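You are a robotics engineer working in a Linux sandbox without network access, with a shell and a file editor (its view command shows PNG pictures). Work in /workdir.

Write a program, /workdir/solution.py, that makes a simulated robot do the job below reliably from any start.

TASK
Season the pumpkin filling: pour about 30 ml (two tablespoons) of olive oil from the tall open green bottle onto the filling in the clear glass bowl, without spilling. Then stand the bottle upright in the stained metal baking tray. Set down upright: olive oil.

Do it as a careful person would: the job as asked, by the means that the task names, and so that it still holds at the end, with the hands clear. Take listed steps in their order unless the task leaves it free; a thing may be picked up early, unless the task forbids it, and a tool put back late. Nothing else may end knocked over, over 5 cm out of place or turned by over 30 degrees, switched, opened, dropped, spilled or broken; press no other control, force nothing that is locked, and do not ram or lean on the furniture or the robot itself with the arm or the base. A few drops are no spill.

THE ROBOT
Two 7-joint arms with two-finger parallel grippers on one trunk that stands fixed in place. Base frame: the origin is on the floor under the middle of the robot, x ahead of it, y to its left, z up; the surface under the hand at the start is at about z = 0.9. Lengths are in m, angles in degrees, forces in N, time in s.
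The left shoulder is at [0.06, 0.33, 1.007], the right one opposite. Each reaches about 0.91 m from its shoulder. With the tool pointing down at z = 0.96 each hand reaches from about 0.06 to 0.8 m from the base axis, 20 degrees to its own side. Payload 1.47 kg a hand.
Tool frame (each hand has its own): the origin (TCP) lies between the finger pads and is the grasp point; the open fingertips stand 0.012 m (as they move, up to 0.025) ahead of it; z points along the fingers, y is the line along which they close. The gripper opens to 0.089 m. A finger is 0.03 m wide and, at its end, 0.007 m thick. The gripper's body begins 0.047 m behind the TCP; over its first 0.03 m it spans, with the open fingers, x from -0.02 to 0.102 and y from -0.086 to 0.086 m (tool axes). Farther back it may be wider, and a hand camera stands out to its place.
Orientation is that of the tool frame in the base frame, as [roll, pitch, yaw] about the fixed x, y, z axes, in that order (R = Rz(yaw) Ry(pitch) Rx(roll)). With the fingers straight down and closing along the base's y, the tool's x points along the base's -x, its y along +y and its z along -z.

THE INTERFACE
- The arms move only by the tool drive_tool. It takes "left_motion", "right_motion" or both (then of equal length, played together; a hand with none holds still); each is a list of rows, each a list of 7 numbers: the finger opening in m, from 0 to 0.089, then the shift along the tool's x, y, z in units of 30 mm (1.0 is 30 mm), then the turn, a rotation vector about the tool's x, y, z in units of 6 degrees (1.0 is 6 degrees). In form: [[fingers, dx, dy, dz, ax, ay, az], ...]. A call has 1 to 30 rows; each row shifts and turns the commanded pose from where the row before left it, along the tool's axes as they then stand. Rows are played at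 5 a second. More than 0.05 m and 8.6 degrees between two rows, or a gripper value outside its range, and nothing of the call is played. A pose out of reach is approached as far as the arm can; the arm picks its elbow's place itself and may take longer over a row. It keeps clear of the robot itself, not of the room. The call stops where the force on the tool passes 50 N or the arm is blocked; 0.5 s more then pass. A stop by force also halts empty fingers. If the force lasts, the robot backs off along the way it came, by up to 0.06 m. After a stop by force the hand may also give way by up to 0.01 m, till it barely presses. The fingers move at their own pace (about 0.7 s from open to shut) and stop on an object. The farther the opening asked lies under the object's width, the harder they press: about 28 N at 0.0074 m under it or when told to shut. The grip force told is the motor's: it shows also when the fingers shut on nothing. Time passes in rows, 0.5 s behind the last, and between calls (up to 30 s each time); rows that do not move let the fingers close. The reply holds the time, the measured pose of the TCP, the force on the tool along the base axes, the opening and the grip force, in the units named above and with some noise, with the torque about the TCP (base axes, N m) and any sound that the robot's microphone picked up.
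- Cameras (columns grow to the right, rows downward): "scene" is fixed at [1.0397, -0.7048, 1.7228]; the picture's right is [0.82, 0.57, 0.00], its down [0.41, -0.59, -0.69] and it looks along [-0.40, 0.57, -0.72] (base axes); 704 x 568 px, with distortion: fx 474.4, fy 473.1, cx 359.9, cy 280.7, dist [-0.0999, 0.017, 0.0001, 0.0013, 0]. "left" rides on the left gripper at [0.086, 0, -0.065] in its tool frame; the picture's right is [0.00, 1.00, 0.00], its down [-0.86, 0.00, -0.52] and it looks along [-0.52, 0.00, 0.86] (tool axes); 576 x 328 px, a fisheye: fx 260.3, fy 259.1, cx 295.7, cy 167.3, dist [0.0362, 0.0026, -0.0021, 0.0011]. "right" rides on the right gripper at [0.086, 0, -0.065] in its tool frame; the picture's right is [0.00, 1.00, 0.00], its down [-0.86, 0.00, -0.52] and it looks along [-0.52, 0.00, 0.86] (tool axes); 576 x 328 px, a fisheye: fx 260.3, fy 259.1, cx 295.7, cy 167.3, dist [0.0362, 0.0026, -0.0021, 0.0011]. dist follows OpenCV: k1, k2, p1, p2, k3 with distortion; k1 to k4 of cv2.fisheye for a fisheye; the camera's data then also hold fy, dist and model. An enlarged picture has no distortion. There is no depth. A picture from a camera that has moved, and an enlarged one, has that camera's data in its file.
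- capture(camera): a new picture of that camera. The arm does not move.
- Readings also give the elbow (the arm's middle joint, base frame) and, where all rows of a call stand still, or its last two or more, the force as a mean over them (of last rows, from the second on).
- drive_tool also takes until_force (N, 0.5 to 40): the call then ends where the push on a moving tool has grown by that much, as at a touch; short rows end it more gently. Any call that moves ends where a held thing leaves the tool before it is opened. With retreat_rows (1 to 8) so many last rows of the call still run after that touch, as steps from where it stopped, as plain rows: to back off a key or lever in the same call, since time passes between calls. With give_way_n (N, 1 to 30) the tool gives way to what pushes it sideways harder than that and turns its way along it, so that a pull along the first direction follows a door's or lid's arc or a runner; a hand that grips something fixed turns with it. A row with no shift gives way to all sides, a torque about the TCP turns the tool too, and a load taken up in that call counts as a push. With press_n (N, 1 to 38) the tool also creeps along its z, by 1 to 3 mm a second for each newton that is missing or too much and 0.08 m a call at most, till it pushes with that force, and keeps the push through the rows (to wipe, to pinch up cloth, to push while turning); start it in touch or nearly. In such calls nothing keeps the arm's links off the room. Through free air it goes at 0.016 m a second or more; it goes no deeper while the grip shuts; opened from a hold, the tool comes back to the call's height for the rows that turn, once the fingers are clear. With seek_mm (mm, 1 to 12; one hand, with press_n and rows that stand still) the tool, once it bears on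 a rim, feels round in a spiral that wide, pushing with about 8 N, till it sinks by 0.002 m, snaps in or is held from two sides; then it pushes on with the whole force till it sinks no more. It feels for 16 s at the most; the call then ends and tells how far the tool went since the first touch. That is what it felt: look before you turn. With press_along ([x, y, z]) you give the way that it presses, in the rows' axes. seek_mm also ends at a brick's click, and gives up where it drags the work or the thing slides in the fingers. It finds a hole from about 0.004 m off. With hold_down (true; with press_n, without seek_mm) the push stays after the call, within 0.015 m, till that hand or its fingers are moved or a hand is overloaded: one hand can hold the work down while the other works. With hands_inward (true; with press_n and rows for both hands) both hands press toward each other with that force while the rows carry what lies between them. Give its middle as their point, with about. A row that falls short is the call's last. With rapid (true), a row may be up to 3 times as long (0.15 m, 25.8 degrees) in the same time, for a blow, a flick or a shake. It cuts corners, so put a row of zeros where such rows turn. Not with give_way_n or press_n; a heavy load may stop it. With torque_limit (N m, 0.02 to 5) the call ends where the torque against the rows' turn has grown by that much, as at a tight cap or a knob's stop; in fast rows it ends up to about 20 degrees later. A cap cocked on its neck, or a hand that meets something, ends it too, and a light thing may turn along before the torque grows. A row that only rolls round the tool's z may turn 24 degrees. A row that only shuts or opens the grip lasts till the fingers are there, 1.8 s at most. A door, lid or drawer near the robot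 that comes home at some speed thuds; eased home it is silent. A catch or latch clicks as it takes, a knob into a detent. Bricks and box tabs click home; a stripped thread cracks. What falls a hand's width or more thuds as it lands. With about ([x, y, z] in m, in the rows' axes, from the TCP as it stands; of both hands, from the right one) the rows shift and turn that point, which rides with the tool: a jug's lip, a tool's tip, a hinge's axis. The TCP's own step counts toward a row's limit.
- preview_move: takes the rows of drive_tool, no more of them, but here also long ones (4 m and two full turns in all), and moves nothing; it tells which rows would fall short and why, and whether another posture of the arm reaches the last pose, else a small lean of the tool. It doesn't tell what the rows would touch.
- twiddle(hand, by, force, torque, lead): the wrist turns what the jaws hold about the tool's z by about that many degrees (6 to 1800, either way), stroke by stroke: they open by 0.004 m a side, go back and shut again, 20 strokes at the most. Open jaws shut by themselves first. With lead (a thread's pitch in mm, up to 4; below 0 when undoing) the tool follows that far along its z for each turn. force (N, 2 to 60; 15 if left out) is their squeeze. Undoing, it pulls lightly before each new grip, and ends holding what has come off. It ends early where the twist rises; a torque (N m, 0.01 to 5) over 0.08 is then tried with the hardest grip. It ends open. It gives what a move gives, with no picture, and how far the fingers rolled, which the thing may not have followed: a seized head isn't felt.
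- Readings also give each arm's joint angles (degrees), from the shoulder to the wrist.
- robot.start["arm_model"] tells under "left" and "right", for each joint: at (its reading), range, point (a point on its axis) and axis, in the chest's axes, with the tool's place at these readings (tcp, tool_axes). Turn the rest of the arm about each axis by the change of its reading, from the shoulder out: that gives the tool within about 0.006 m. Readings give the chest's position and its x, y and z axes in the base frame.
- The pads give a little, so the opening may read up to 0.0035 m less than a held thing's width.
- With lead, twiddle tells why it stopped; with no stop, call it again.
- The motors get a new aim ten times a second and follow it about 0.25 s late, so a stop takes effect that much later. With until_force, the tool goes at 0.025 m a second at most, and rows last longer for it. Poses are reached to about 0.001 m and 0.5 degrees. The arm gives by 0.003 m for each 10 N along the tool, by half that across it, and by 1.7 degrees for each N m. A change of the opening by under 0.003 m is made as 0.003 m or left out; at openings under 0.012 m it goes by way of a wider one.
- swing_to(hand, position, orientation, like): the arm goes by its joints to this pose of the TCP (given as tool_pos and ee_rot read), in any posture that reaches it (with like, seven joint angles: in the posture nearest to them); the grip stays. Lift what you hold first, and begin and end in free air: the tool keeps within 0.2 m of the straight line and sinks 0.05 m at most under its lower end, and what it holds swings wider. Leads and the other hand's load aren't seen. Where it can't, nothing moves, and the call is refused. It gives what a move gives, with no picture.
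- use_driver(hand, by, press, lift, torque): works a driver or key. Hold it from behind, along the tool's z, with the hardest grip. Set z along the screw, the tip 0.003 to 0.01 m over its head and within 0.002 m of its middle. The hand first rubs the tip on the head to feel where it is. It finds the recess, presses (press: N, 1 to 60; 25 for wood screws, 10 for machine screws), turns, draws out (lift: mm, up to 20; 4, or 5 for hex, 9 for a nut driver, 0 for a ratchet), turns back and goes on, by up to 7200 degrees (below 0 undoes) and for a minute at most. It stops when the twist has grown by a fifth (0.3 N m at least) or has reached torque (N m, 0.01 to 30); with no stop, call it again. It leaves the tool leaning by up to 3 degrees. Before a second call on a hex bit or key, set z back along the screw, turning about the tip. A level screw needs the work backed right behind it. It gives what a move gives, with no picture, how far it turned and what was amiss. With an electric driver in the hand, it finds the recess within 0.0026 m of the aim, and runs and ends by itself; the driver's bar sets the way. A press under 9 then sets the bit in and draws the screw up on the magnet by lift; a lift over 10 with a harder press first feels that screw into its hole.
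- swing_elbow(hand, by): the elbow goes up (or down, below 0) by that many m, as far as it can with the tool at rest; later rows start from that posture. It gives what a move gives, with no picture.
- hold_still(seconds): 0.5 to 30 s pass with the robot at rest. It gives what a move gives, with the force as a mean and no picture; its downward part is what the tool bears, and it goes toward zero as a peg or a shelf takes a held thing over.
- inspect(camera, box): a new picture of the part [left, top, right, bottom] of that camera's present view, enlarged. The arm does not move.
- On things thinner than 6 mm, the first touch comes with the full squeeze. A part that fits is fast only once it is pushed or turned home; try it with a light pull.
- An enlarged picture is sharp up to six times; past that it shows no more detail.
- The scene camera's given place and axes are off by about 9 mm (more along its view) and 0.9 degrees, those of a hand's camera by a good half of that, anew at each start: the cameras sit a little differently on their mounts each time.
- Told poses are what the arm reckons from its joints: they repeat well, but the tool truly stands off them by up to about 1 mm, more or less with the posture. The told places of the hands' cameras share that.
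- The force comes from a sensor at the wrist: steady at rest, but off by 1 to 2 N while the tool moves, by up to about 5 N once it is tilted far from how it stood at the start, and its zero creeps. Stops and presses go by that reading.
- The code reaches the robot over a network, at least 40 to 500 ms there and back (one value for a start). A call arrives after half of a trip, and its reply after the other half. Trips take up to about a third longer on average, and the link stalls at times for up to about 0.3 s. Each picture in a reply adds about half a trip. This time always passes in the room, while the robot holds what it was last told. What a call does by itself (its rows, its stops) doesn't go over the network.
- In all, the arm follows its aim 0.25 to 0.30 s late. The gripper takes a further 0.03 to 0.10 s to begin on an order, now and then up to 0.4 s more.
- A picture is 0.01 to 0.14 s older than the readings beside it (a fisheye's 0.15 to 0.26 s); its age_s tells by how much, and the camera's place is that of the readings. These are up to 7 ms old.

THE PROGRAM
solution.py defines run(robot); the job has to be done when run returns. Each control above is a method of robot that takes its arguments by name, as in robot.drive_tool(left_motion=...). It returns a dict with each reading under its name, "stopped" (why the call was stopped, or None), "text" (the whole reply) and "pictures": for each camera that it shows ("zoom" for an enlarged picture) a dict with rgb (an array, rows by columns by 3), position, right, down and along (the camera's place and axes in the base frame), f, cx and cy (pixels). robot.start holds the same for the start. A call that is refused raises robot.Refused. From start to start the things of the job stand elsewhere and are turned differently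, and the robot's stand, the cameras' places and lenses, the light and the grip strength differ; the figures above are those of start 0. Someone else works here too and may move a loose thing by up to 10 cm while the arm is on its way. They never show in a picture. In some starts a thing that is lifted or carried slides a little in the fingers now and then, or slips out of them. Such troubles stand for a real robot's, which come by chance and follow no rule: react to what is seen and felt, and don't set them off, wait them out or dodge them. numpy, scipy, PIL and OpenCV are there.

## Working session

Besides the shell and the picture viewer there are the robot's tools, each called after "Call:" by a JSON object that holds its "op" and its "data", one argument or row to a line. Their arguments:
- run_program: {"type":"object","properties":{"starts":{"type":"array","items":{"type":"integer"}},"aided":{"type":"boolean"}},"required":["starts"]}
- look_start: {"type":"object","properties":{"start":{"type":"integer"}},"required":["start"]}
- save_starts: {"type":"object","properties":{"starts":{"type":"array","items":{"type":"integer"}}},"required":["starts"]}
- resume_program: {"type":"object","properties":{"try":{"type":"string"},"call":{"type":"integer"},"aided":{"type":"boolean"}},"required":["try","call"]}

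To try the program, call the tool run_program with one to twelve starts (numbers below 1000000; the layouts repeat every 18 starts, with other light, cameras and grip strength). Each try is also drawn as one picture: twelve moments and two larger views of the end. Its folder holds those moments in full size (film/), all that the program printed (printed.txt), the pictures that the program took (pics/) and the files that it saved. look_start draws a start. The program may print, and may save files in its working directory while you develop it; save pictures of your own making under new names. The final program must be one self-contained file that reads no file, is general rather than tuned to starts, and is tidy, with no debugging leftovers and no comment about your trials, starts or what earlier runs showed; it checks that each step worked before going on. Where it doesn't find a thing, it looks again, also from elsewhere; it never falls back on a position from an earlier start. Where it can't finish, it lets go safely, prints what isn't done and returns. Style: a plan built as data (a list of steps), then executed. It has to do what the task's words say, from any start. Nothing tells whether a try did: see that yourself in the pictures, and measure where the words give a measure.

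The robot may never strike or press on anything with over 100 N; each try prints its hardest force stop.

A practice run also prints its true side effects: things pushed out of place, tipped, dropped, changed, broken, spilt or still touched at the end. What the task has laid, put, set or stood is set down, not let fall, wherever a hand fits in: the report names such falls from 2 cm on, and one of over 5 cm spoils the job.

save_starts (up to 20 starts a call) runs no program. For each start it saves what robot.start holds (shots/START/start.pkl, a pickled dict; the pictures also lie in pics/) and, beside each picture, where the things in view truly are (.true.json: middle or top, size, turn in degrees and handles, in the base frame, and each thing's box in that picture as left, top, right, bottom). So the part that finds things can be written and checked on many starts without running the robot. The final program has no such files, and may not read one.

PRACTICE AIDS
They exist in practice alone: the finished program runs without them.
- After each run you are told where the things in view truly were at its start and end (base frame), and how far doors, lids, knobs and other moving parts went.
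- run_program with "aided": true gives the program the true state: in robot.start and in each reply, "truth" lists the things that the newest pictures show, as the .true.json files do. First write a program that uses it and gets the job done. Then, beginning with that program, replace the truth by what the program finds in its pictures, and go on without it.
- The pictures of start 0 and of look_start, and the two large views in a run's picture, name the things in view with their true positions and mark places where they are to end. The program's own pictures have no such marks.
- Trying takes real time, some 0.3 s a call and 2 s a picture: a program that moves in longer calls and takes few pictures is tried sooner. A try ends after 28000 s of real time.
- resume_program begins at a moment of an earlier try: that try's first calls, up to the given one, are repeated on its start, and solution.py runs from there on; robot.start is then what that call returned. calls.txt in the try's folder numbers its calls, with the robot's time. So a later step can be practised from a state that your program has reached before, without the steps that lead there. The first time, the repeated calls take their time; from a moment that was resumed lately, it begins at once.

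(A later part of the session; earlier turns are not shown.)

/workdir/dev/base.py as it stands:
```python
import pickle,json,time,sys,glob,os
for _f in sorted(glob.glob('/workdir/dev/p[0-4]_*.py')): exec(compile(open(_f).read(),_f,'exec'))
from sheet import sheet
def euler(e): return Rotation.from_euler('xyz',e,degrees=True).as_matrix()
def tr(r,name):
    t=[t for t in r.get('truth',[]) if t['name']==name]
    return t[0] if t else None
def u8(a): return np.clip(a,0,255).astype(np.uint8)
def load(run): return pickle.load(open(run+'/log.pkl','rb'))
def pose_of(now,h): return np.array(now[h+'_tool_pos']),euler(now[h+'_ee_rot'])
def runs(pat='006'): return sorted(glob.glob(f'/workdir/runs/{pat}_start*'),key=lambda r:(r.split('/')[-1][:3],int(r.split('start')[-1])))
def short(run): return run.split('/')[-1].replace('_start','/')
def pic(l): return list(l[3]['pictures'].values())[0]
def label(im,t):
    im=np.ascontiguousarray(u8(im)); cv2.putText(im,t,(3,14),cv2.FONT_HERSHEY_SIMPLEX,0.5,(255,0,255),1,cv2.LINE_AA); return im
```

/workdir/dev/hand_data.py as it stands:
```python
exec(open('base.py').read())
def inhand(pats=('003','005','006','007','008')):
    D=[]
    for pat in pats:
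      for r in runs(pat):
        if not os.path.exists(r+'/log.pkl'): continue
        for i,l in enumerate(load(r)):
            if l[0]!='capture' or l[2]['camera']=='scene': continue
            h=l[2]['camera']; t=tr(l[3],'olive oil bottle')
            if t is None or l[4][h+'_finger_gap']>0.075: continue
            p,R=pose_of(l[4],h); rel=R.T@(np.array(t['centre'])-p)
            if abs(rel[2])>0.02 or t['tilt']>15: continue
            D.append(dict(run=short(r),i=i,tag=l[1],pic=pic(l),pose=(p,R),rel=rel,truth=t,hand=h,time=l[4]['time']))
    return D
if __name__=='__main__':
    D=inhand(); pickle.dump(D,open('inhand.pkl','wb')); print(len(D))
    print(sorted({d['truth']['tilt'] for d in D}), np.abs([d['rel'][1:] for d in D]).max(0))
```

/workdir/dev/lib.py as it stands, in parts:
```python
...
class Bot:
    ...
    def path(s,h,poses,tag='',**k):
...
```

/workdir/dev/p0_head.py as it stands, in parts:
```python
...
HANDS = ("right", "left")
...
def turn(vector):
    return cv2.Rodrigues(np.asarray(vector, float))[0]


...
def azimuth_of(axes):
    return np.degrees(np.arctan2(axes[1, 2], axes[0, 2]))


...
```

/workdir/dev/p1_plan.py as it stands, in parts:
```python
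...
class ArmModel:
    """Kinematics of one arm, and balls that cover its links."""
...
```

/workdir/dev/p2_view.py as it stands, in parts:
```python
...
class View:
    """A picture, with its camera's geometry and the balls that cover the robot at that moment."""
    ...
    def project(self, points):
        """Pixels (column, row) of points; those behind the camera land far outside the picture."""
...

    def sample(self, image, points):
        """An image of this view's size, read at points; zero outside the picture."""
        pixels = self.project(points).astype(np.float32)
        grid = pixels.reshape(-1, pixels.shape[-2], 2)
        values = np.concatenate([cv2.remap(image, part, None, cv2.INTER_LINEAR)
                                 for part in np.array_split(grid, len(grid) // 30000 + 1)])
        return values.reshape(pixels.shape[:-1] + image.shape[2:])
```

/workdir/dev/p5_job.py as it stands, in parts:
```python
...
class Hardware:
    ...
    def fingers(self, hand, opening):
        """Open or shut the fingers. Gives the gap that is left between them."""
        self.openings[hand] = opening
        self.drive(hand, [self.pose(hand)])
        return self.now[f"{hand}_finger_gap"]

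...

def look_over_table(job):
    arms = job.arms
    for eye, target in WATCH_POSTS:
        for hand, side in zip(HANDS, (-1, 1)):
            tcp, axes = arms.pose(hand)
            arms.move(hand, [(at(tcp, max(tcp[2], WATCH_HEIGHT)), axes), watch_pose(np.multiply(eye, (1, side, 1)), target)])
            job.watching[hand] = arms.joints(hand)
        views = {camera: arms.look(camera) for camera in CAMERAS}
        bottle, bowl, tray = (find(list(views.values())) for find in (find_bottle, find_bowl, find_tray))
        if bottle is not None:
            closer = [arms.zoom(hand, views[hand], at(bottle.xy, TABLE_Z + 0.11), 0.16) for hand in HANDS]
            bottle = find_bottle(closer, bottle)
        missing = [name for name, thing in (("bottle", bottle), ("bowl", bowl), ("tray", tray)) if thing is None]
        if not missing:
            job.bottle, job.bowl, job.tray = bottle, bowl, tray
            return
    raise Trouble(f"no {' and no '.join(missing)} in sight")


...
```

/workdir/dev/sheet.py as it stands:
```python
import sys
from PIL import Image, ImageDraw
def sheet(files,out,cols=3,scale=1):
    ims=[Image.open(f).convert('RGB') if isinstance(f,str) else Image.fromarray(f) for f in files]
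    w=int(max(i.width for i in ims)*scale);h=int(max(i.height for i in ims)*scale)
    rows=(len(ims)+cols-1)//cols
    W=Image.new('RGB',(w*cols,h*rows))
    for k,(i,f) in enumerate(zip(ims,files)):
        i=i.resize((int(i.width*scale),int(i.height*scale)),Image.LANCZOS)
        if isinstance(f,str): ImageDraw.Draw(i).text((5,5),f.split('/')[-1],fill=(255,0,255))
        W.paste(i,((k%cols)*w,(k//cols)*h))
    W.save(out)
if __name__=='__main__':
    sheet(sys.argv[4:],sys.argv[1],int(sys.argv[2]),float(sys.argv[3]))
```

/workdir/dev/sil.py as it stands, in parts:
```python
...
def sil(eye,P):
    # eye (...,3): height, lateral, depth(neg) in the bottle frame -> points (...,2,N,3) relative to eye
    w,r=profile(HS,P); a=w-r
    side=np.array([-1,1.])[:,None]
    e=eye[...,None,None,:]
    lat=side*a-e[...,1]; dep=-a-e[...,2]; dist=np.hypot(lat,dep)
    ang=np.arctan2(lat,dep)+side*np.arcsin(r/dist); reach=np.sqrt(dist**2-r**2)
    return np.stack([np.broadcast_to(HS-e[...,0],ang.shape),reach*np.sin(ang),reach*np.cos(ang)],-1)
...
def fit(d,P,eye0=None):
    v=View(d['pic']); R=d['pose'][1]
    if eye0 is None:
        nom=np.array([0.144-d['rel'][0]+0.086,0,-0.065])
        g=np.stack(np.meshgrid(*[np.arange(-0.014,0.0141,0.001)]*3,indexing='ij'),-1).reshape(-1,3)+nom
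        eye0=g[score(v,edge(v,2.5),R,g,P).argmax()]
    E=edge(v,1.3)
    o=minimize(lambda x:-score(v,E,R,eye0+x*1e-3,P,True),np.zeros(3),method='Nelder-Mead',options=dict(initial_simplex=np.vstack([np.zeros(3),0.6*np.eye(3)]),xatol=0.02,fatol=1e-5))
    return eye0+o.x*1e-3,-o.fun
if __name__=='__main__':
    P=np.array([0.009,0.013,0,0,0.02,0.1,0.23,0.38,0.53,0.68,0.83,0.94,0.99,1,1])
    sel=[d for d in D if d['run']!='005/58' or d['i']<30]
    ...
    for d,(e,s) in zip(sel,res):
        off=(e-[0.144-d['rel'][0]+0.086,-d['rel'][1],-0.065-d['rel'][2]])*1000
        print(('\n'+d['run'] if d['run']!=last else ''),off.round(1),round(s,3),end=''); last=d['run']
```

View /workdir/pics/t1.png

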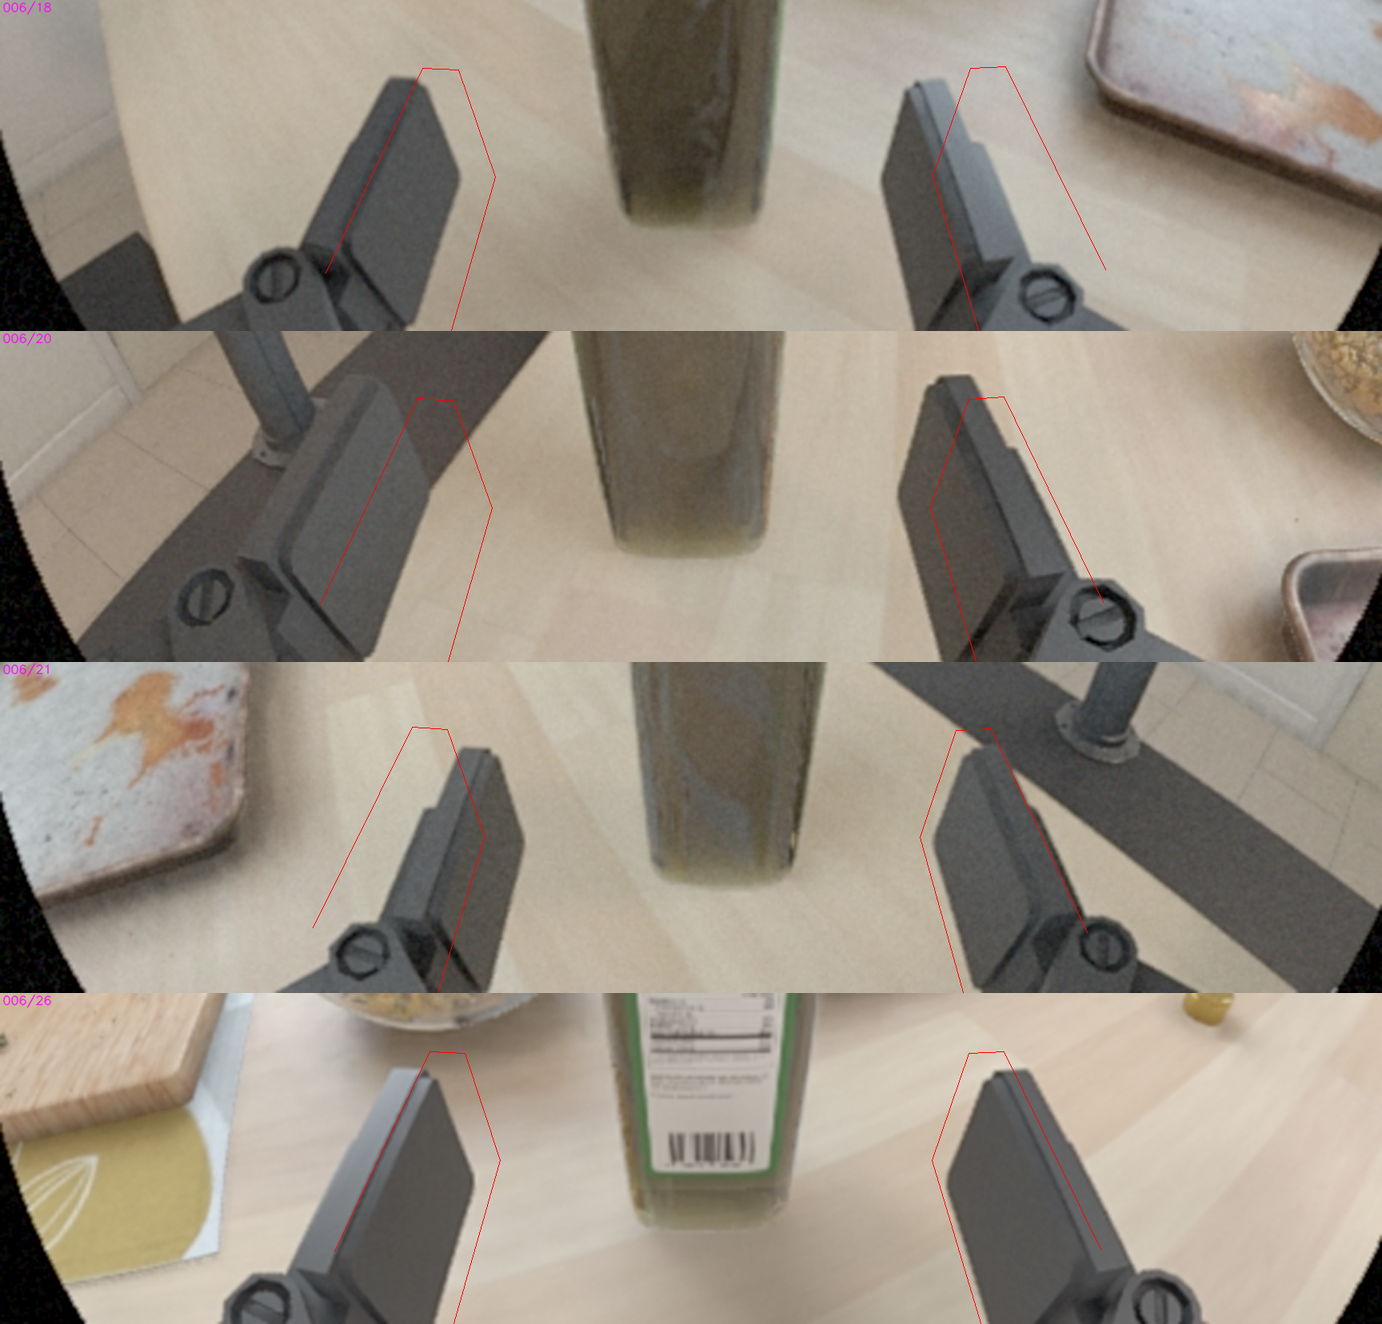

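```bash
cd /workdir/dev && python - <<'E'
s=open('p2_view.py').read()
a=s.index('    def sample(')
s=s[:a]+'''    def sample(self, image, points):
        """An image of this view's size, read at points; zero outside the picture."""
        return read(image, self.project(points))

    def slopes(self, blur):
        """How the logarithm of the brightness changes along the columns and the rows, per width of blur."""
        smooth = cv2.GaussianBlur(np.log(self.rgb.sum(2) + 30), (0, 0), blur)
        return np.dstack(np.gradient(smooth)[::-1]) * np.float32(blur)

    def edges(self, slopes, outline):
        """At each point of an outline that runs clockwise in the picture: how much brighter it is outside."""
        pixels = self.project(outline)
        along, slope = np.gradient(pixels, axis=-2), read(slopes, pixels)
        return (slope[..., 0] * along[..., 1] - slope[..., 1] * along[..., 0]) / (np.linalg.norm(along, axis=-1) + 1e-9)


def read(image, pixels):
    grid = pixels.astype(np.float32).reshape(-1, pixels.shape[-2], 2)
    values = np.concatenate([cv2.remap(image, part, None, cv2.INTER_LINEAR)
                             for part in np.array_split(grid, len(grid) // 30000 + 1)])
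    return values.reshape(pixels.shape[:-1] + image.shape[2:])


def search(score, centre, reach, step):
    """The best of a grid of candidates about a centre, and its score. score takes many candidates at once."""
    ticks = [np.arange(-round(far / gap), round(far / gap) + 1) * gap for far, gap, _ in np.broadcast(reach, step, centre)]
    grid = centre + np.stack(np.meshgrid(*ticks, indexing="ij"), -1).reshape(-1, len(ticks))
    scores = np.concatenate([score(part) for part in np.array_split(grid, len(grid) // 1000 + 1)])
    return grid[scores.argmax()], scores.max()


def polyline(corners, spacing):
    """Points along straight lines between corners."""
    corners = np.array(corners, float)
    return np.vstack([np.linspace(a, b, int(np.linalg.norm(b - a) / spacing) + 2)[1:-1] for a, b in zip(corners, corners[1:])])
'''
open('p2_view.py','w').write(s)
E
cat > fing.py <<'E'
exec(open('base.py').read())
def outlines(C):
    left=polyline(np.array(C)*[1,-1,1],0.0015)
    return np.stack([left,(left*[1,-1,1])[::-1]])
def calib(shots,C,start=None):
    O=outlines(C); off=np.zeros(3) if start is None else start
    for blur,reach,step in ((3.0,0.018,0.002),(1.5,0.003,0.0006),(1.0,0.0006,0.0002))[0 if start is None else 1:]:
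        S=[v.slopes(blur) for v,_ in shots]
        def score(c):
            return sum(np.clip(v.edges(s,p+(O-c[:,None,None])@R.T),-0.05,0.15).mean((1,2)) for s,(v,(p,R)) in zip(S,shots))/len(S)
        off,best=search(score,off,reach,step)
    return off,best
def cams(pats=('006',)):
    G={}
    for pat in pats:
      for r in runs(pat):
        for l in load(r):
            if l[0]=='capture' and l[2]['camera']!='scene' and l[4][l[2]['camera']+'_finger_gap']>0.087:
                h=l[2]['camera']; G.setdefault((short(r),h),[]).append((View(pic(l)),pose_of(l[4],h),l[1][0]))
    return G
if __name__=='__main__':
    G=cams()
    C=np.array([[0.015,0.054,-0.018],[0.015,0.0515,0.011],[0.015,0.0445,0.011],[-0.015,0.0445,0.011],[-0.015,0.0445,-0.02]])
    sel={k:[s[:2] for s in g if s[2] in('look_over_table','line_up')][:3] for k,g in G.items()}
    res={k:calib(s,C) for k,s in sel.items()}
    for it in range(2):
        SL={k:[v.slopes(1.0) for v,_ in s] for k,s in sel.items()}
        def shape(x):
            x=x*1e-3
            return C+np.array([[0,x[0],0],[x[1],x[2],x[3]],[x[1],x[4],x[3]],[x[5],x[6],x[7]],[x[5],x[8],0]])
        def f(x):
            O=outlines(shape(x))
            return -np.mean([np.clip(v.edges(s,p+(O-res[k][0])@R.T),-0.05,0.15).mean() for k in sel for s,(v,(p,R)) in zip(SL[k],sel[k])])+1e-4*(x@x)
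        o=minimize(f,np.zeros(9),method='Powell',bounds=[(-2,2)]*9,options=dict(maxfev=300,xtol=0.05)); C=shape(o.x); print(-o.fun,(C*1000).round(1).tolist())
        res={k:calib(s,C,res[k][0]) for k,s in sel.items()}
    for k,s in sel.items():
        print(k,(res[k][0]*1000).round(1),round(res[k][1],3),'|',*[((calib([x],C)[0]-res[k][0])*1000).round(1) for x in s])
    A=np.array([r[0] for r in res.values()])*1000; print(A.mean(0),A.std(0))
    pickle.dump((C,res),open('fing.pkl','wb'))
E
time python fing.py
```

```text
0.09139257119560086 [[15.0, 53.7, -18.0], [15.1, 52.0, 10.9], [15.1, 44.5, 10.9], [-14.6, 44.5, 11.1], [-14.6, 44.4, -20.0]]
0.09299286542357747 [[15.0, 53.6, -18.0], [15.1, 52.0, 10.9], [15.1, 44.5, 10.9], [-14.4, 44.6, 11.2], [-14.4, 44.4, -20.0]]
('006/18', 'right') [ 5.6  9.4 -5. ] 0.095 | [  8.   -4.6 -11.8] [ 0.8  0.2 -0.6] [-0.   0.   0.8]
('006/18', 'left') [-1.4  3.   3.8] 0.09 | [ 6.6 -0.4  0.6]
('006/19', 'right') [-0.2  0.8 13.4] 0.099 | [ 2.6 -1.2 -0.8] [-0.2  0.   0.2] [ 0.2  0.4 -0.2]
('006/19', 'left') [  8.4   1.4 -14.2] 0.101 | [0. 0. 0.]
('006/20', 'right') [-7.   9.4  0. ] 0.084 | [ 1.2 -0.2 -0.4] [ 22.2  -8.  -14. ] [-1.2  0.6  3.6]
('006/20', 'left') [-1.4  0.6  7.2] 0.083 | [0. 0. 0.]
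('006/21', 'right') [0.4 4.8 2.2] 0.087 | [ 0.  0. -0.]
('006/21', 'left') [ 8.8 -5.2 -4.8] 0.098 | [ 5.4  3.4 -4.6] [ 0.6 -0.6  1. ] [ 1.  -0.4 -1. ]
('006/23', 'right') [1.2 3.2 2. ] 0.115 | [ 3.2 -0.8 -0.4] [0.  0.2 0.2] [0. 0. 0.]
('006/23', 'left') [-3.6  5.6 -3. ] 0.099 | [ 0.   0.  -0.2]
('006/24', 'right') [-1.2  0.4  3.8] 0.078 | [ 1.6 -0.  -0. ]
('006/24', 'left') [0.8 2.4 0.2] 0.068 | [-2.2 -2.   2.6] [-7.  -3.2  5.8] [ 0.2  0.8 -0.8]
('006/25', 'right') [-0.2  2.8 -7.4] 0.087 | [-0.  -0.  -0.4] [ 3.6 -2.  -1.8] [-1.2  0.8  3.8]
('006/25', 'left') [-1.8  8.4  7.8] 0.092 | [2.2 1.  0.4]
('006/26', 'right') [ 4.4 -4.2 -5.6] 0.077 | [0. 0. 0.]
('006/26', 'left') [-3.4  1.   7.8] 0.107 | [ 2.4  1.  -2.2] [-0.8 -0.   0.2] [-0.6 -0.2  1. ]
('006/28', 'right') [17.  -5.2 -8.2] 0.065 | [ 0.4 -0.2  0. ]
('006/28', 'left') [-3.8  2.8  1.2] 0.102 | [ 2.2  1.2 -1.2] [0.4 0.  0.2] [ 0.2 -0.2 -0.2]
('006/29', 'right') [ 0.8  0.2 -1.8] 0.09 | [ 1.6 -0.4 -1. ]
('006/29', 'left') [-0.4 -2.6 -1.8] 0.08 | [5.2 2.4 1.2] [ 0.8 -0.2 -0.8] [ 0.4 -0.4 -0.6]
('006/30', 'right') [-0.2  3.  -0.4] 0.115 | [ 3.8 -2.8 -4.6] [-0.6  0.2  0. ] [ 0.4 -0.  -0. ]
('006/30', 'left') [5.6 1.8 4.6] 0.085 | [0.8 0.  0.2]
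[1.29090909 1.99090909 0.08181818] [5.14400879 3.98883773 6.14954813]
real	0m14.793s
user	0m13.643s
sys	0m1.717s
```

```bash
cd /workdir/dev && ls ../runs/006_start18/pics | head -8; cat > fing2.py <<'E'
from fing import *
from PIL import Image
import copy
C=np.array([[0.015,0.0537,-0.018],[0.015,0.052,0.011],[0.015,0.0445,0.011],[-0.0145,0.0445,0.011],[-0.0145,0.0445,-0.02]])
G=cams()
for (run,h),g in G.items():
    f=f"../runs/{run.replace('/','_start')}/pics/000_{h}.png"
    ims=[np.array(Image.open(f).convert('RGB'),np.float32)]; out=[]
    for v,pose,tag in [s for s in g if s[2] in('look_over_table','line_up')][:3]:
        ims.append(v.rgb); w=copy.copy(v); w.rgb=np.max(ims,0)
        o,s=calib([(w,pose)],C); out.append(f'{(o*1000).round(1)} {s:.3f}')
    print(run,h,*out)
E
python fing2.py
```

```text
000_left.json
000_left.png
000_right.json
000_right.png
000_scene.json
000_scene.png
005_scene.json
005_scene.png
006/18 right [ 5.   8.6 -4.4] 0.122 [ 5.2  8.8 -4.4] 0.131 [ 5.6  9.4 -4.2] 0.136
006/18 left [-2.6  2.   3.6] 0.144
006/19 right [-0.4  1.2 14.4] 0.116 [-0.6  0.8 13.6] 0.125 [-0.4  1.2 13.4] 0.127
006/19 left [  7.6   0.8 -13.2] 0.143
006/20 right [-7.2 10.2  2.6] 0.125 [-7.8  9.6  2.2] 0.130 [-7.4  9.4  2. ] 0.136
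006/20 left [-3.  -0.4  7.8] 0.136
006/21 right [-0.8  5.4  2.4] 0.135
006/21 left [ 9.2 -4.6 -4.4] 0.136 [10.  -6.  -5.2] 0.136 [ 9.4 -6.  -5.8] 0.136
006/23 right [1.4 3.  1.4] 0.133 [1.4 3.4 2.2] 0.137 [1.4 3.2 2.4] 0.137
006/23 left [-3.4  5.8 -2.8] 0.140
006/24 right [-2.2  1.   4. ] 0.126
006/24 left [-2.8 -0.6  3.6] 0.139 [-3.2  0.8  4.4] 0.140 [-2.4  0.6  4.2] 0.140
006/25 right [-0.8  3.  -7.4] 0.131 [-0.2  3.  -6.2] 0.136 [-0.4  3.2 -5.8] 0.137
006/25 left [-1.2  8.8  7.8] 0.135
006/26 right [ 2.2 -2.8 -3. ] 0.135
006/26 left [-4.4 -0.6  8.4] 0.142 [-3.8  1.   7.8] 0.144 [-4.   1.   8.2] 0.144
006/28 right [ 3.8 -0.4 -2. ] 0.135
006/28 left [-4.4  2.6  0. ] 0.131 [-4.   2.6  1.8] 0.136 [-3.6  2.4  0.8] 0.141
006/29 right [ 1.2  0.  -2.2] 0.138
006/29 left [ 0.2 -1.4 -1. ] 0.146 [ 0.6 -3.  -2.6] 0.146 [ 0.2 -3.  -2.6] 0.147
006/30 right [-0.4  3.  -0.6] 0.137 [ 0.   2.8 -1. ] 0.140 [ 0.2  3.2 -0.4] 0.141
006/30 left [4.  1.  4.2] 0.143
```

```bash
cd /workdir/dev && cat >> p2_view.py <<'E'


FINGER_EDGE = polyline([[0.015, -0.0537, -0.018], [0.015, -0.052, 0.011], [0.015, -0.0445, 0.011],
                        [-0.0145, -0.0445, 0.011], [-0.0145, -0.0445, -0.02]], 0.0015)
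FINGER_EDGES = np.stack([FINGER_EDGE, FINGER_EDGE[::-1] * [1, -1, 1]])


class Mount:
    """How far a hand's camera sits from its told place (tool axes), judged by where it sees the open fingers.

    The brightest value that each pixel has ever had shows the dark fingers on a light ground.
    """

    def __init__(self, picture):
        self.brightest, self.offset = np.asarray(picture["rgb"]), np.zeros(3)

    def learn(self, picture, pose):
        self.brightest = np.maximum(self.brightest, picture["rgb"])
        view, offset = View({**picture, "rgb": self.brightest}), np.zeros(3)
        for blur, reach, step in ((3.0, 0.02, 0.002), (1.5, 0.003, 0.0006), (1.0, 0.0006, 0.0002)):
            slopes = view.slopes(blur)

            def score(offsets):
                outlines = pose[0] + (FINGER_EDGES - offsets[:, None, None]) @ pose[1].T
                return np.clip(view.edges(slopes, outlines), -0.05, 0.15).mean((1, 2))

            offset, sharpness = search(score, offset, reach, step)
        if sharpness > 0.09:
            self.offset = offset
E
cat >> base.py <<'E'
from PIL import Image
def mounts(run):
    f=run+'/mounts.pkl'
    if not os.path.exists(f):
        L=load(run); res={}
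        for h in HANDS:
            m=Mount({'rgb':np.array(Image.open(f'{run}/pics/000_{h}.png').convert('RGB'))})
            ls=[l for l in L if l[0]=='capture' and l[2]['camera']==h and l[4][h+'_finger_gap']>0.087][:4]
            for l in ls[:-1]: m.brightest=np.maximum(m.brightest,pic(l)['rgb'])
            if ls: m.learn(pic(ls[-1]),pose_of(ls[-1][4],h))
            res[h]=m.offset
        pickle.dump(res,open(f.replace('/runs/','/dev/cache_').replace('/mounts','_mounts'),'wb')); return res
def mounts_c(run):
    f='/workdir/dev/cache_'+run.split('/')[-1]+'_mounts.pkl'
    return pickle.load(open(f,'rb')) if os.path.exists(f) else mounts(run)
_M={}
def models():
    if not _M:
        d=pickle.load(open('/workdir/shots/0/start.pkl','rb')); _M.update({h:ArmModel(d,h) for h in HANDS})
    return _M
def view_of(run,l):
    c=l[2]['camera']; M=models()
    balls=[np.column_stack(M[h].balls(np.radians(l[4][h+'_joint angles']))) for h in HANDS]
    v=View(pic(l),np.vstack([a[:11] if h==c else a for h,a in zip(HANDS,balls)]))
    if c!='scene': v.eye=v.eye+pose_of(l[4],c)[1]@mounts_c(run)[c]
    return v
E
sed -i "s/truth=t,hand=h/truth=t,off=mounts_c(r)[h],hand=h/" hand_data.py && python hand_data.py && python - <<'E'
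s=open('sil.py').read()
s=s.replace("nom=np.array([0.144-d['rel'][0]+0.086,0,-0.065])","nom=np.array([0.144-d['rel'][0]+0.086,0,-0.065])+d['off']").replace("-0.014,0.0141,0.001","-0.004,0.0041,0.0005")
s=s.replace("-0.065-d['rel'][2]])*1000","-0.065-d['rel'][2]]-d['off'])*1000")
s=s.replace("P=np.array([0.009,0.013,0,0,0.02,0.1,0.23,0.38,0.53,0.68,0.83,0.94,0.99,1,1])","P=np.array([float(sys.argv[1]),0.013,0,0,0.02,0.1,0.23,0.38,0.53,0.68,0.83,0.94,0.99,1,1])")
open('sil.py','w').write(s)
E
time python sil.py 0.011
```

```text
89
[0, 1] [0.00185259 0.0015576 ]
0.04576892219204884 [0.0111, 0.0131, 0.0, -0.0033, 0.0171, 0.0913, 0.2307, 0.3802, 0.535, 0.6962, 0.8656, 0.9766, 0.9592, 1.0024, 1.0]
0.047037974465940366 [0.0111, 0.0132, 0.0, -0.0058, 0.0145, 0.088, 0.2291, 0.3787, 0.538, 0.7065, 0.8759, 0.9823, 1.0191, 0.967, 1.0]
0.04727989688810391 [0.0111, 0.0132, 0.0, -0.0071, 0.0121, 0.0857, 0.2287, 0.3757, 0.5392, 0.711, 0.8793, 0.9849, 1.0209, 0.9729, 1.0]
0.047325675570353845 [0.0111, 0.0133, 0.0, -0.008, 0.0114, 0.0841, 0.2275, 0.3755, 0.5391, 0.7138, 0.8815, 0.9866, 1.0231, 0.975, 1.0]

003/4 [ 4.9 -0.2  3.5] 0.044 [3.9 0.  3. ] 0.033 [ 0.1 -1.5  3.8] 0.047
005/58 [-1.4  1.3 -2.8] 0.06 [-1.1  0.8 -3. ] 0.059
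006/18 [ 1.5 -0.9 -3.5] 0.039 [ 1.6 -0.5 -3.5] 0.04 [ 1.2 -1.1 -3.7] 0.065 [ 1.1 -1.1 -3.1] 0.063 [ 0.7 -1.3 -3.2] 0.063 [ 0.7 -1.  -3.9] 0.063
006/19 [-2.8  1.4 -2.3] 0.037 [-2.6  0.6 -2. ] 0.036 [-2.6  0.9 -2.5] 0.049 [-1.9  1.1 -2.3] 0.047 [-1.9  1.3 -1.8] 0.048 [-2.3  1.3 -2.2] 0.047
006/20 [-1.3  1.1 -2.1] 0.044 [-0.5  0.5 -4.3] 0.052 [-1.5  1.2 -1.9] 0.041 [-0.4  0.6 -4.5] 0.056 [-1.4  1.1 -2.6] 0.044 [-1.2  1.5 -2.3] 0.044 [-1.6  0.6 -2.1] 0.05 [-1.5  1.8 -2.3] 0.054 [-0.8  1.3 -2.3] 0.053 [0.7 0.9 2.1] 0.052
006/21 [ 0.4  1.1 -4.9] 0.057 [-0.1  1.7 -4.9] 0.059 [ 0.6  0.9 -4.1] 0.066 [ 0.4  1.4 -4.8] 0.063 [2.3 1.3 1.6] 0.041 [2.4 1.7 1. ] 0.042
006/23 [-1.8  1.3 -3.6] 0.048 [ 1.4  3.1 -3.6] 0.027 [ 1.3  3.6 -3.6] 0.033 [-2.1  1.6 -3.6] 0.048 [-1.9  1.2 -4. ] 0.048 [-2.1  1.4 -3.9] 0.048
006/24 [-0.1 -0.1 -3.1] 0.037 [-1.  -1.3 -1.6] 0.045 [ 0.  -4.1 -2.9] 0.043 [-0.  -4.1 -3.6] 0.041 [ 0.4 -4.  -3.2] 0.04 [-0.2 -2.1 -1.4] 0.041
006/25 [-0.8  0.3 -4.9] 0.061 [-1.3  0.5 -4.3] 0.058 [-1.   0.4 -4.5] 0.058 [-1.5  0.3 -5.1] 0.057 [-0.6  0.8 -4.3] 0.058 [-0.5  0.6 -5. ] 0.058
006/26 [-1.  -1.1 -4.8] 0.041 [-0.8 -1.2 -4.6] 0.034 [-0.2  3.5 -3.3] 0.024 [ 3.1  1.  -5.1] 0.033 [ 3.4  0.5 -4.5] 0.032 [ 3.4  0.8 -5.3] 0.033
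006/28 [-1.8 -1.5 -3.4] 0.054 [-1.6 -1.8 -3.6] 0.051 [-3.  -1.2 -2.9] 0.046 [-2.7 -1.4 -2.7] 0.046 [-2.3 -1.  -3.6] 0.045 [-3.4 -1.5 -2.9] 0.043
006/29 [-0.4  2.2 -2.3] 0.04 [ 0.3  1.8 -1.6] 0.045 [-0.8  1.5 -2.2] 0.043 [-1.3  1.1 -3.3] 0.041 [ 0.4 -0.3 -3.7] 0.039 [ 0.8 -0.2 -4.1] 0.039
006/30 [-3.3 -2.  -2.7] 0.058 [-3.5 -2.6 -2.9] 0.052 [-3.2 -2.9 -3.3] 0.05 [-3.1 -2.8 -2.5] 0.047 [-2.9 -2.4 -2.7] 0.046 [-3.1 -2.6 -3.2] 0.046
real	0m26.241s
user	0m24.590s
sys	0m2.045s
```

```bash
cd /workdir/dev && python sil.py 0.015 | cut -c1-190 | tail -15 && cat > t2.py <<'E'
from sil import *
P,eyes=pickle.load(open('sil.pkl','rb'))
sel=[d for d in D if d['run']!='005/58' or d['i']<30]
out=[];last=None
for k,(d,e) in enumerate(zip(sel,eyes)):
    if d['run']==last or (d['tag']!=['pour2'] and d['run'][:3]=='006'): continue
    last=d['run']; v=View(d['pic'])
    px=v.project(v.eye+sil(e,P)@d['pose'][1].T)[:,::-1]
    for s in (0,1):
        q=cv2.resize(px[s].astype(np.float32),(2,420),interpolation=cv2.INTER_LINEAR)
        g=q[:,None]+np.arange(-12,12,1/3)[None,:,None]*[1,0]
        im=u8(255*(read(v.rgb,g)/255)**0.7); im[::6,36]=(255,0,0); out.append(label(im,d['run'][4:]))
sheet(out,'../pics/t1.png',26,1)
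E
python t2.py && echo ok
```

```text
0.04751570828165391 [0.0152, 0.0132, 0.0, -0.0105, 0.0104, 0.0753, 0.2239, 0.3861, 0.5465, 0.7339, 0.9045, 0.9895, 0.9855, 0.9984, 1.0]

003/4 [ 0.9 -0.1 -4.6] 0.046 [-2.1 -0.7 -4.1] 0.041 [-0.8 -1.7 -2.6] 0.07
005/58 [-1.3  1.3 -0.1] 0.057 [ 1.1  3.  -2.9] 0.045
006/18 [ 1.4  0.2 -3. ] 0.048 [ 1.6  0.6 -2.8] 0.048 [ 1.2 -1.2 -1. ] 0.064 [ 1.2 -1.2 -0.4] 0.063 [ 0.7 -1.4 -0.4] 0.063 [ 0.7 -1.2 -1.1] 0.063
006/19 [-2.6  1.2 -0. ] 0.036 [-2.6  0.6  0.1] 0.035 [-2.6  0.9 -0.2] 0.043 [-2.   1.1 -0. ] 0.041 [-1.9  1.2  0.6] 0.043 [-2.3  1.3  0.1] 0.043
006/20 [-0.1 -1.6 -4.4] 0.037 [-0.9  0.3 -1.7] 0.051 [-0.2 -1.4 -4. ] 0.036 [-1.1  0.4 -1.8] 0.059 [-1.2  0.9 -0. ] 0.041 [-0.9  1.2  0.4] 0.042 [-1.2  0.4  0.5] 0.048 [-1.4  1.5  0.3] 0.051
006/21 [ 0.4  1.2 -2. ] 0.058 [-0.1  1.7 -2.1] 0.058 [ 0.8  1.  -1.2] 0.066 [ 0.5  1.6 -1.9] 0.066 [ 0.2  0.8 -2. ] 0.061 [ 0.5  1.2 -2.2] 0.061
006/23 [ 0.   3.7 -3.7] 0.039 [ 0.3  2.3 -2.3] 0.038 [-0.1  2.9 -2.3] 0.045 [-0.3  3.3 -2.6] 0.045 [-0.1  2.9 -3.1] 0.045 [-0.2  3.  -3. ] 0.044
006/24 [ 0.4 -0.2 -0.2] 0.036 [ 0.3  0.8 -1.5] 0.038 [ 0.1 -4.  -0.3] 0.041 [ 0.1 -4.  -0.9] 0.04 [ 0.5 -3.9 -0.5] 0.038 [-0.1 -2.1  1.1] 0.04
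006/25 [-0.5  0.2 -2. ] 0.06 [-1.1  0.4 -1.4] 0.058 [-0.3  0.4 -1.4] 0.056 [-1.   0.3 -2.1] 0.056 [-0.4  0.7 -1.3] 0.056 [-0.3  0.5 -2.1] 0.056
006/26 [-0.8 -1.  -2.3] 0.038 [-0.9 -1.  -2.4] 0.032 [ 1.3  0.4 -5. ] 0.043 [ 0.9 -0.1 -4.5] 0.043 [ 0.9 -0.5 -4.3] 0.041 [ 3.1  0.8 -2.6] 0.035
006/28 [-1.6 -1.5 -0.6] 0.053 [-1.4 -1.8 -0.8] 0.051 [-1.  -3.8 -3.8] 0.046 [-0.4 -4.1 -3.7] 0.046 [ 0.  -3.7 -4.5] 0.045 [-1.1 -4.2 -3.8] 0.043
006/29 [-0.1  2.2  0.6] 0.037 [0.7 1.8 1.3] 0.043 [ 1.8 -2.  -4.1] 0.035 [ 1.8 -3.5 -6.6] 0.043 [ 1.7 -2.7 -4.5] 0.033 [ 1.2 -0.2 -1.2] 0.036
006/30 [-3.  -2.   0.1] 0.056 [-1.2 -0.7 -1.8] 0.038 [-0.9 -0.8 -2.6] 0.047 [-0.9 -0.7 -1.9] 0.047 [-0.7 -0.3 -2.2] 0.048 [-1.  -0.5 -2.6] 0.046
ok
```

View /workdir/pics/t1.png

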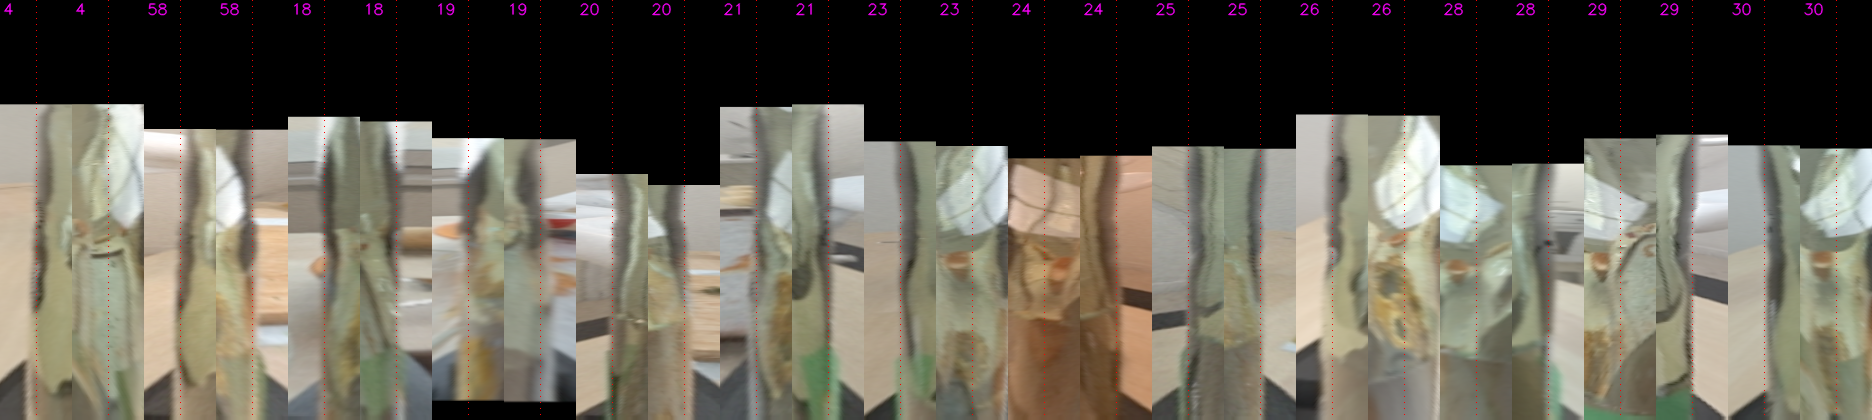

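```bash
cd /workdir/dev && cat > sil2.py <<'E'
exec(open('base.py').read())
from scipy.optimize import least_squares
from scipy.interpolate import PchipInterpolator
D=pickle.load(open('inhand.pkl','rb'))
D=[d for d in D if d['run']!='005/58' or d['i']<30]
KN=np.arange(0.18,0.2451,0.005)
HS=np.arange(0.155,0.25,0.001)
SIDE=np.array([-1,1.])[:,None]
def sil(eye,P):
    t=np.interp(HS,KN,np.r_[0,P[3:]]); w0,r0,rn=P[:3]
    w=w0+(rn-w0)*t; r=r0+(rn-r0)*t; a=w-r
    e=eye[...,None,None,:]
    lat=SIDE*a-e[...,1]; dep=-a-e[...,2]
    lean=np.gradient(1.35*a+r,HS)*(e[...,0]-HS)
    ang=np.arctan2(lat,dep)+SIDE*np.arcsin((r+lean)/np.hypot(lat,dep))
    return np.stack([np.broadcast_to(HS-e[...,0],ang.shape),lat+SIDE*r*np.cos(ang),dep-SIDE*r*np.sin(ang)],-1)
def pix(d,eye,rot,P): return d['v'].project(d['v'].eye+sil(eye,P)@(d['pose'][1]@turn(rot)).T)
def trace(d,px,reach):
    o=np.arange(-reach,reach+.01,0.25)
    g=px[:,:,None]+o[:,None]*[1,0]*SIDE[...,None,None]
    s=read(d['E'],g)*SIDE[...,None]
    s=gaussian_filter1d(s,1,axis=1)
    k=s.argmax(2); ok=(k>0)&(k<len(o)-1)&(s.max(2)>0.025)&(px[...,1]>3)&(px[...,1]<300)
    return px+(o[k]*SIDE)[...,None]*[1,0],ok
if __name__=='__main__':
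    for d in D:
        d['v']=View(d['pic']); d['E']=d['v'].slopes(1.0)[...,0].copy()
        d['nom']=np.array([0.144-d['rel'][0]+0.086,-d['rel'][1],-0.065-d['rel'][2]])+d['off']
    RUN=sorted({d['run'] for d in D}); X={r:np.zeros(6) for r in RUN}
    P=np.r_[0.031,0.014,0.0132,0,0,0.01,0.08,0.225,0.385,0.545,0.72,0.89,0.985,1,1,1]
    def res(d,x,P,pts,ok):
        px=pix(d,d['nom']+x[:3]*1e-3+d.get('e',0),np.radians(x[3:]),P); t=np.gradient(px,axis=1); t/=np.linalg.norm(t,axis=-1,keepdims=True)+1e-9
        q=px-pts; return ((q[...,0]*t[...,1]-q[...,1]*t[...,0]))[ok]
    for it,reach in enumerate((12,8,6,4,3,3,2.5,2.5)):
        for d in D:
            x=X[d['run']]; d['tr']=trace(d,pix(d,d['nom']+x[:3]*1e-3+d.get('e',0),np.radians(x[3:]),P),reach)
        for r in RUN:
            ds=[d for d in D if d['run']==r]
            X[r]=least_squares(lambda x:np.concatenate([res(d,x,P,*d['tr']) for d in ds]+[np.repeat(x/np.r_[[1.5]*3,[.5]*3]*0.5,40)]),X[r],loss='soft_l1',f_scale=0.7).x
        if it>1:
          for d in D:
            def f(e): d['e']=e*1e-3; return np.r_[res(d,X[d['run']],P,*d['tr']),np.repeat(e/0.5*0.4,8)]
            d['e']=least_squares(f,np.zeros(3),loss='soft_l1',f_scale=0.7).x*1e-3
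        sc=np.r_[1e-3,1e-3,1e-3,[0.05]*13]
        o=least_squares(lambda y:np.concatenate([res(d,X[d['run']],P+y*sc,*d['tr']) for d in D]+[y*3]),np.zeros(16),loss='soft_l1',f_scale=0.7,max_nfev=8); P=P+o.x*sc
        print(it,len(o.fun),np.median(np.abs(o.fun)).round(2),P.round(4).tolist(),flush=True)
    for r in RUN: print(r,X[r].round(1),np.abs([d['e'] for d in D if d['run']==r]).max(0).round(4)*1000)
    pickle.dump((P,X,[d['e'] for d in D]),open('sil2.pkl','wb'))
    out=[];last=None
    for d in D:
        if d['run']==last or (d['tag']!=['pour2'] and d['run'][:3]=='006'): continue
        last=d['run']; x=X[last]; px=pix(d,d['nom']+x[:3]*1e-3+d['e'],np.radians(x[3:]),P)[:,::-1]
        for s in (0,1):
            q=cv2.resize(px[s].astype(np.float32),(2,420),interpolation=cv2.INTER_LINEAR)
            im=u8(255*(read(d['v'].rgb,q[:,None]+np.arange(-12,12,1/3)[None,:,None]*[1,0])/255)**0.7); im[::6,36]=(255,0,0); out.append(label(im[60:],d['run'][4:]))
    sheet(out,'../pics/t1.png',26,1)
E
time python sil2.py
```

```text
0 8552 1.44 [0.0309, 0.0136, 0.0132, 0.0028, 0.0002, 0.0111, 0.0816, 0.223, 0.3814, 0.5441, 0.7309, 0.8896, 0.9826, 0.9984, 0.996, 0.9996]
1 8671 1.26 [0.0308, 0.0134, 0.0133, 0.0036, -0.0004, 0.0097, 0.081, 0.2237, 0.379, 0.547, 0.7388, 0.9003, 0.989, 0.9983, 1.0007, 0.9947]
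2 8535 0.51 [0.0308, 0.0134, 0.0131, 0.0022, 0.0001, 0.0115, 0.0816, 0.2214, 0.3732, 0.5401, 0.7277, 0.8917, 0.9731, 0.9773, 0.9785, 0.9716]
3 8292 0.41 [0.0309, 0.0135, 0.0127, 0.0025, 0.0008, 0.0128, 0.0815, 0.2182, 0.3668, 0.5334, 0.7127, 0.8752, 0.9526, 0.9568, 0.9549, 0.9486]
4 8136 0.39 [0.0309, 0.0136, 0.0125, 0.003, 0.0012, 0.0136, 0.0811, 0.2167, 0.3642, 0.5291, 0.7066, 0.8666, 0.9437, 0.9456, 0.9428, 0.9397]
5 8186 0.42 [0.0309, 0.0136, 0.0124, 0.0035, 0.0014, 0.0139, 0.0804, 0.2154, 0.362, 0.5255, 0.7009, 0.8591, 0.9357, 0.9378, 0.9341, 0.9313]
6 8072 0.4 [0.0309, 0.0137, 0.0122, 0.0036, 0.0017, 0.014, 0.08, 0.2143, 0.36, 0.5219, 0.6957, 0.853, 0.929, 0.9304, 0.9267, 0.9242]
7 8073 0.41 [0.0309, 0.0137, 0.012, 0.0036, 0.002, 0.0142, 0.0795, 0.2128, 0.3582, 0.5184, 0.6903, 0.8464, 0.9219, 0.9234, 0.9199, 0.9176]
003/4 [ 1.  -1.6 -2.1 -0.2  0.6  0.2] [0.4 0.1 0.5]
005/58 [-0.1  0.6 -0.4  0.2  0.5  0.4] [0.2 0.2 0.2]
006/18 [ 1.  -1.4 -1.5  0.1 -0.1  0.2] [0.4 0.4 0.5]
006/19 [-1.9  1.5 -0.2 -0.4 -0.2 -0.1] [0.5 0.6 0.4]
006/20 [0.3 0.7 0.1 0.1 0.8 0. ] [0.8 0.5 1.4]
006/21 [ 1.9  1.3 -1.5  0.2  0.9 -0.4] [0.4 0.4 0.6]
006/23 [ 0.5  1.1 -0.9  0.2  1.3 -0.2] [0.3 0.4 0.4]
006/24 [-0.4 -1.6  0.6 -0.2 -0.5 -0.1] [0.3 0.6 0.5]
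006/25 [-0.2  0.2 -2.3 -0.   0.1  0.3] [0.5 0.3 0.5]
006/26 [-1.1  0.3 -0.4  0.1  0.2  0.4] [1.4 0.4 0.6]
006/28 [ 0.7 -1.3 -0.1 -0.2  1.5 -0.1] [1.  0.5 0.5]
006/29 [ 0.3  1.4 -0.2  0.1  0.3 -0.4] [0.6 0.7 0.5]
006/30 [-1.  -2.7 -0.1  0.   0.8  0.3] [0.7 0.5 0.4]
real	0m13.945s
user	0m16.863s
sys	0m0.228s
```

View /workdir/pics/t1.png

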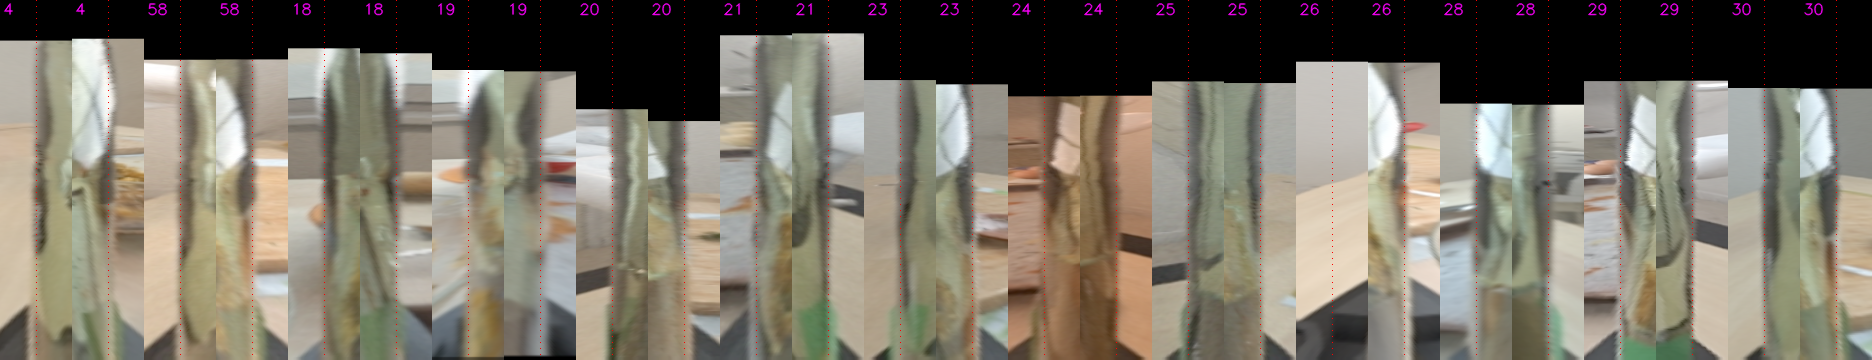

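```bash
cd /workdir/dev && cat > t2.py <<'E'
from sil2 import *
P,X,E=pickle.load(open('sil2.pkl','rb')); out=[]
for d,e in zip(D,E):
    if d['run'] in('006/26',):
        d['v']=View(d['pic']); x=X[d['run']]
        nom=np.array([0.144-d['rel'][0]+0.086,-d['rel'][1],-0.065-d['rel'][2]])+d['off']
        print(d['tag'],d['rel'].round(4),d['truth'],azimuth_of(d['pose'][1]).round(1),d['pose'][1][2].round(3))
        im=u8(d['v'].rgb).copy()
        for p in pix(d,nom+x[:3]*1e-3,np.radians(x[3:]),P)[:,::2].reshape(-1,2): cv2.circle(im,(int(round(p[0])),int(round(p[1]))),1,(255,0,0),-1)
        out.append(im)
sheet(out,'../pics/t1.png',3,1)
E
python t2.py
```

```text
['grip_bottle'] [ 0.0194  0.0002 -0.0001] {'name': 'olive oil bottle', 'centre': [0.495, 0.026, 1.044], 'size': [0.062, 0.062, 0.288], 'yaw': 67.0, 'tilt': 0, 'foot_top_z': [0.9, 1.188]} -23.9 [ 1. -0. -0.]
['lift_bottle'] [ 0.0194  0.0002 -0.0001] {'name': 'olive oil bottle', 'centre': [0.495, 0.026, 1.089], 'size': [0.062, 0.062, 0.288], 'yaw': 67.0, 'tilt': 0, 'foot_top_z': [0.945, 1.233]} -23.7 [ 1.    -0.003 -0.001]
['pour2'] [ 0.0078  0.0001 -0.0005] {'name': 'olive oil bottle', 'centre': [0.484, 0.153, 1.077], 'size': [0.062, 0.062, 0.288], 'yaw': 167.0, 'tilt': 1, 'foot_top_z': [0.932, 1.221]} 76.3 [ 1.    -0.001 -0.001]
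['pour2'] [ 0.0076 -0.0003  0.0001] {'name': 'olive oil bottle', 'centre': [0.484, 0.154, 1.09], 'size': [0.062, 0.062, 0.288], 'yaw': 166.0, 'tilt': 0, 'foot_top_z': [0.946, 1.234]} 76.2 [1. 0. 0.]
['pour2'] [ 0.0047 -0.0007  0.0003] {'name': 'olive oil bottle', 'centre': [0.483, 0.154, 1.086], 'size': [0.062, 0.062, 0.288], 'yaw': 166.0, 'tilt': 1, 'foot_top_z': [0.942, 1.231]} 76.1 [ 1.     0.004 -0.003]
['pour2'] [ 0.0003 -0.0004 -0.0005] {'name': 'olive oil bottle', 'centre': [0.483, 0.153, 1.085], 'size': [0.062, 0.062, 0.288], 'yaw': 167.0, 'tilt': 1, 'foot_top_z': [0.941, 1.23]} 76.3 [ 1.    -0.005 -0.005]
```

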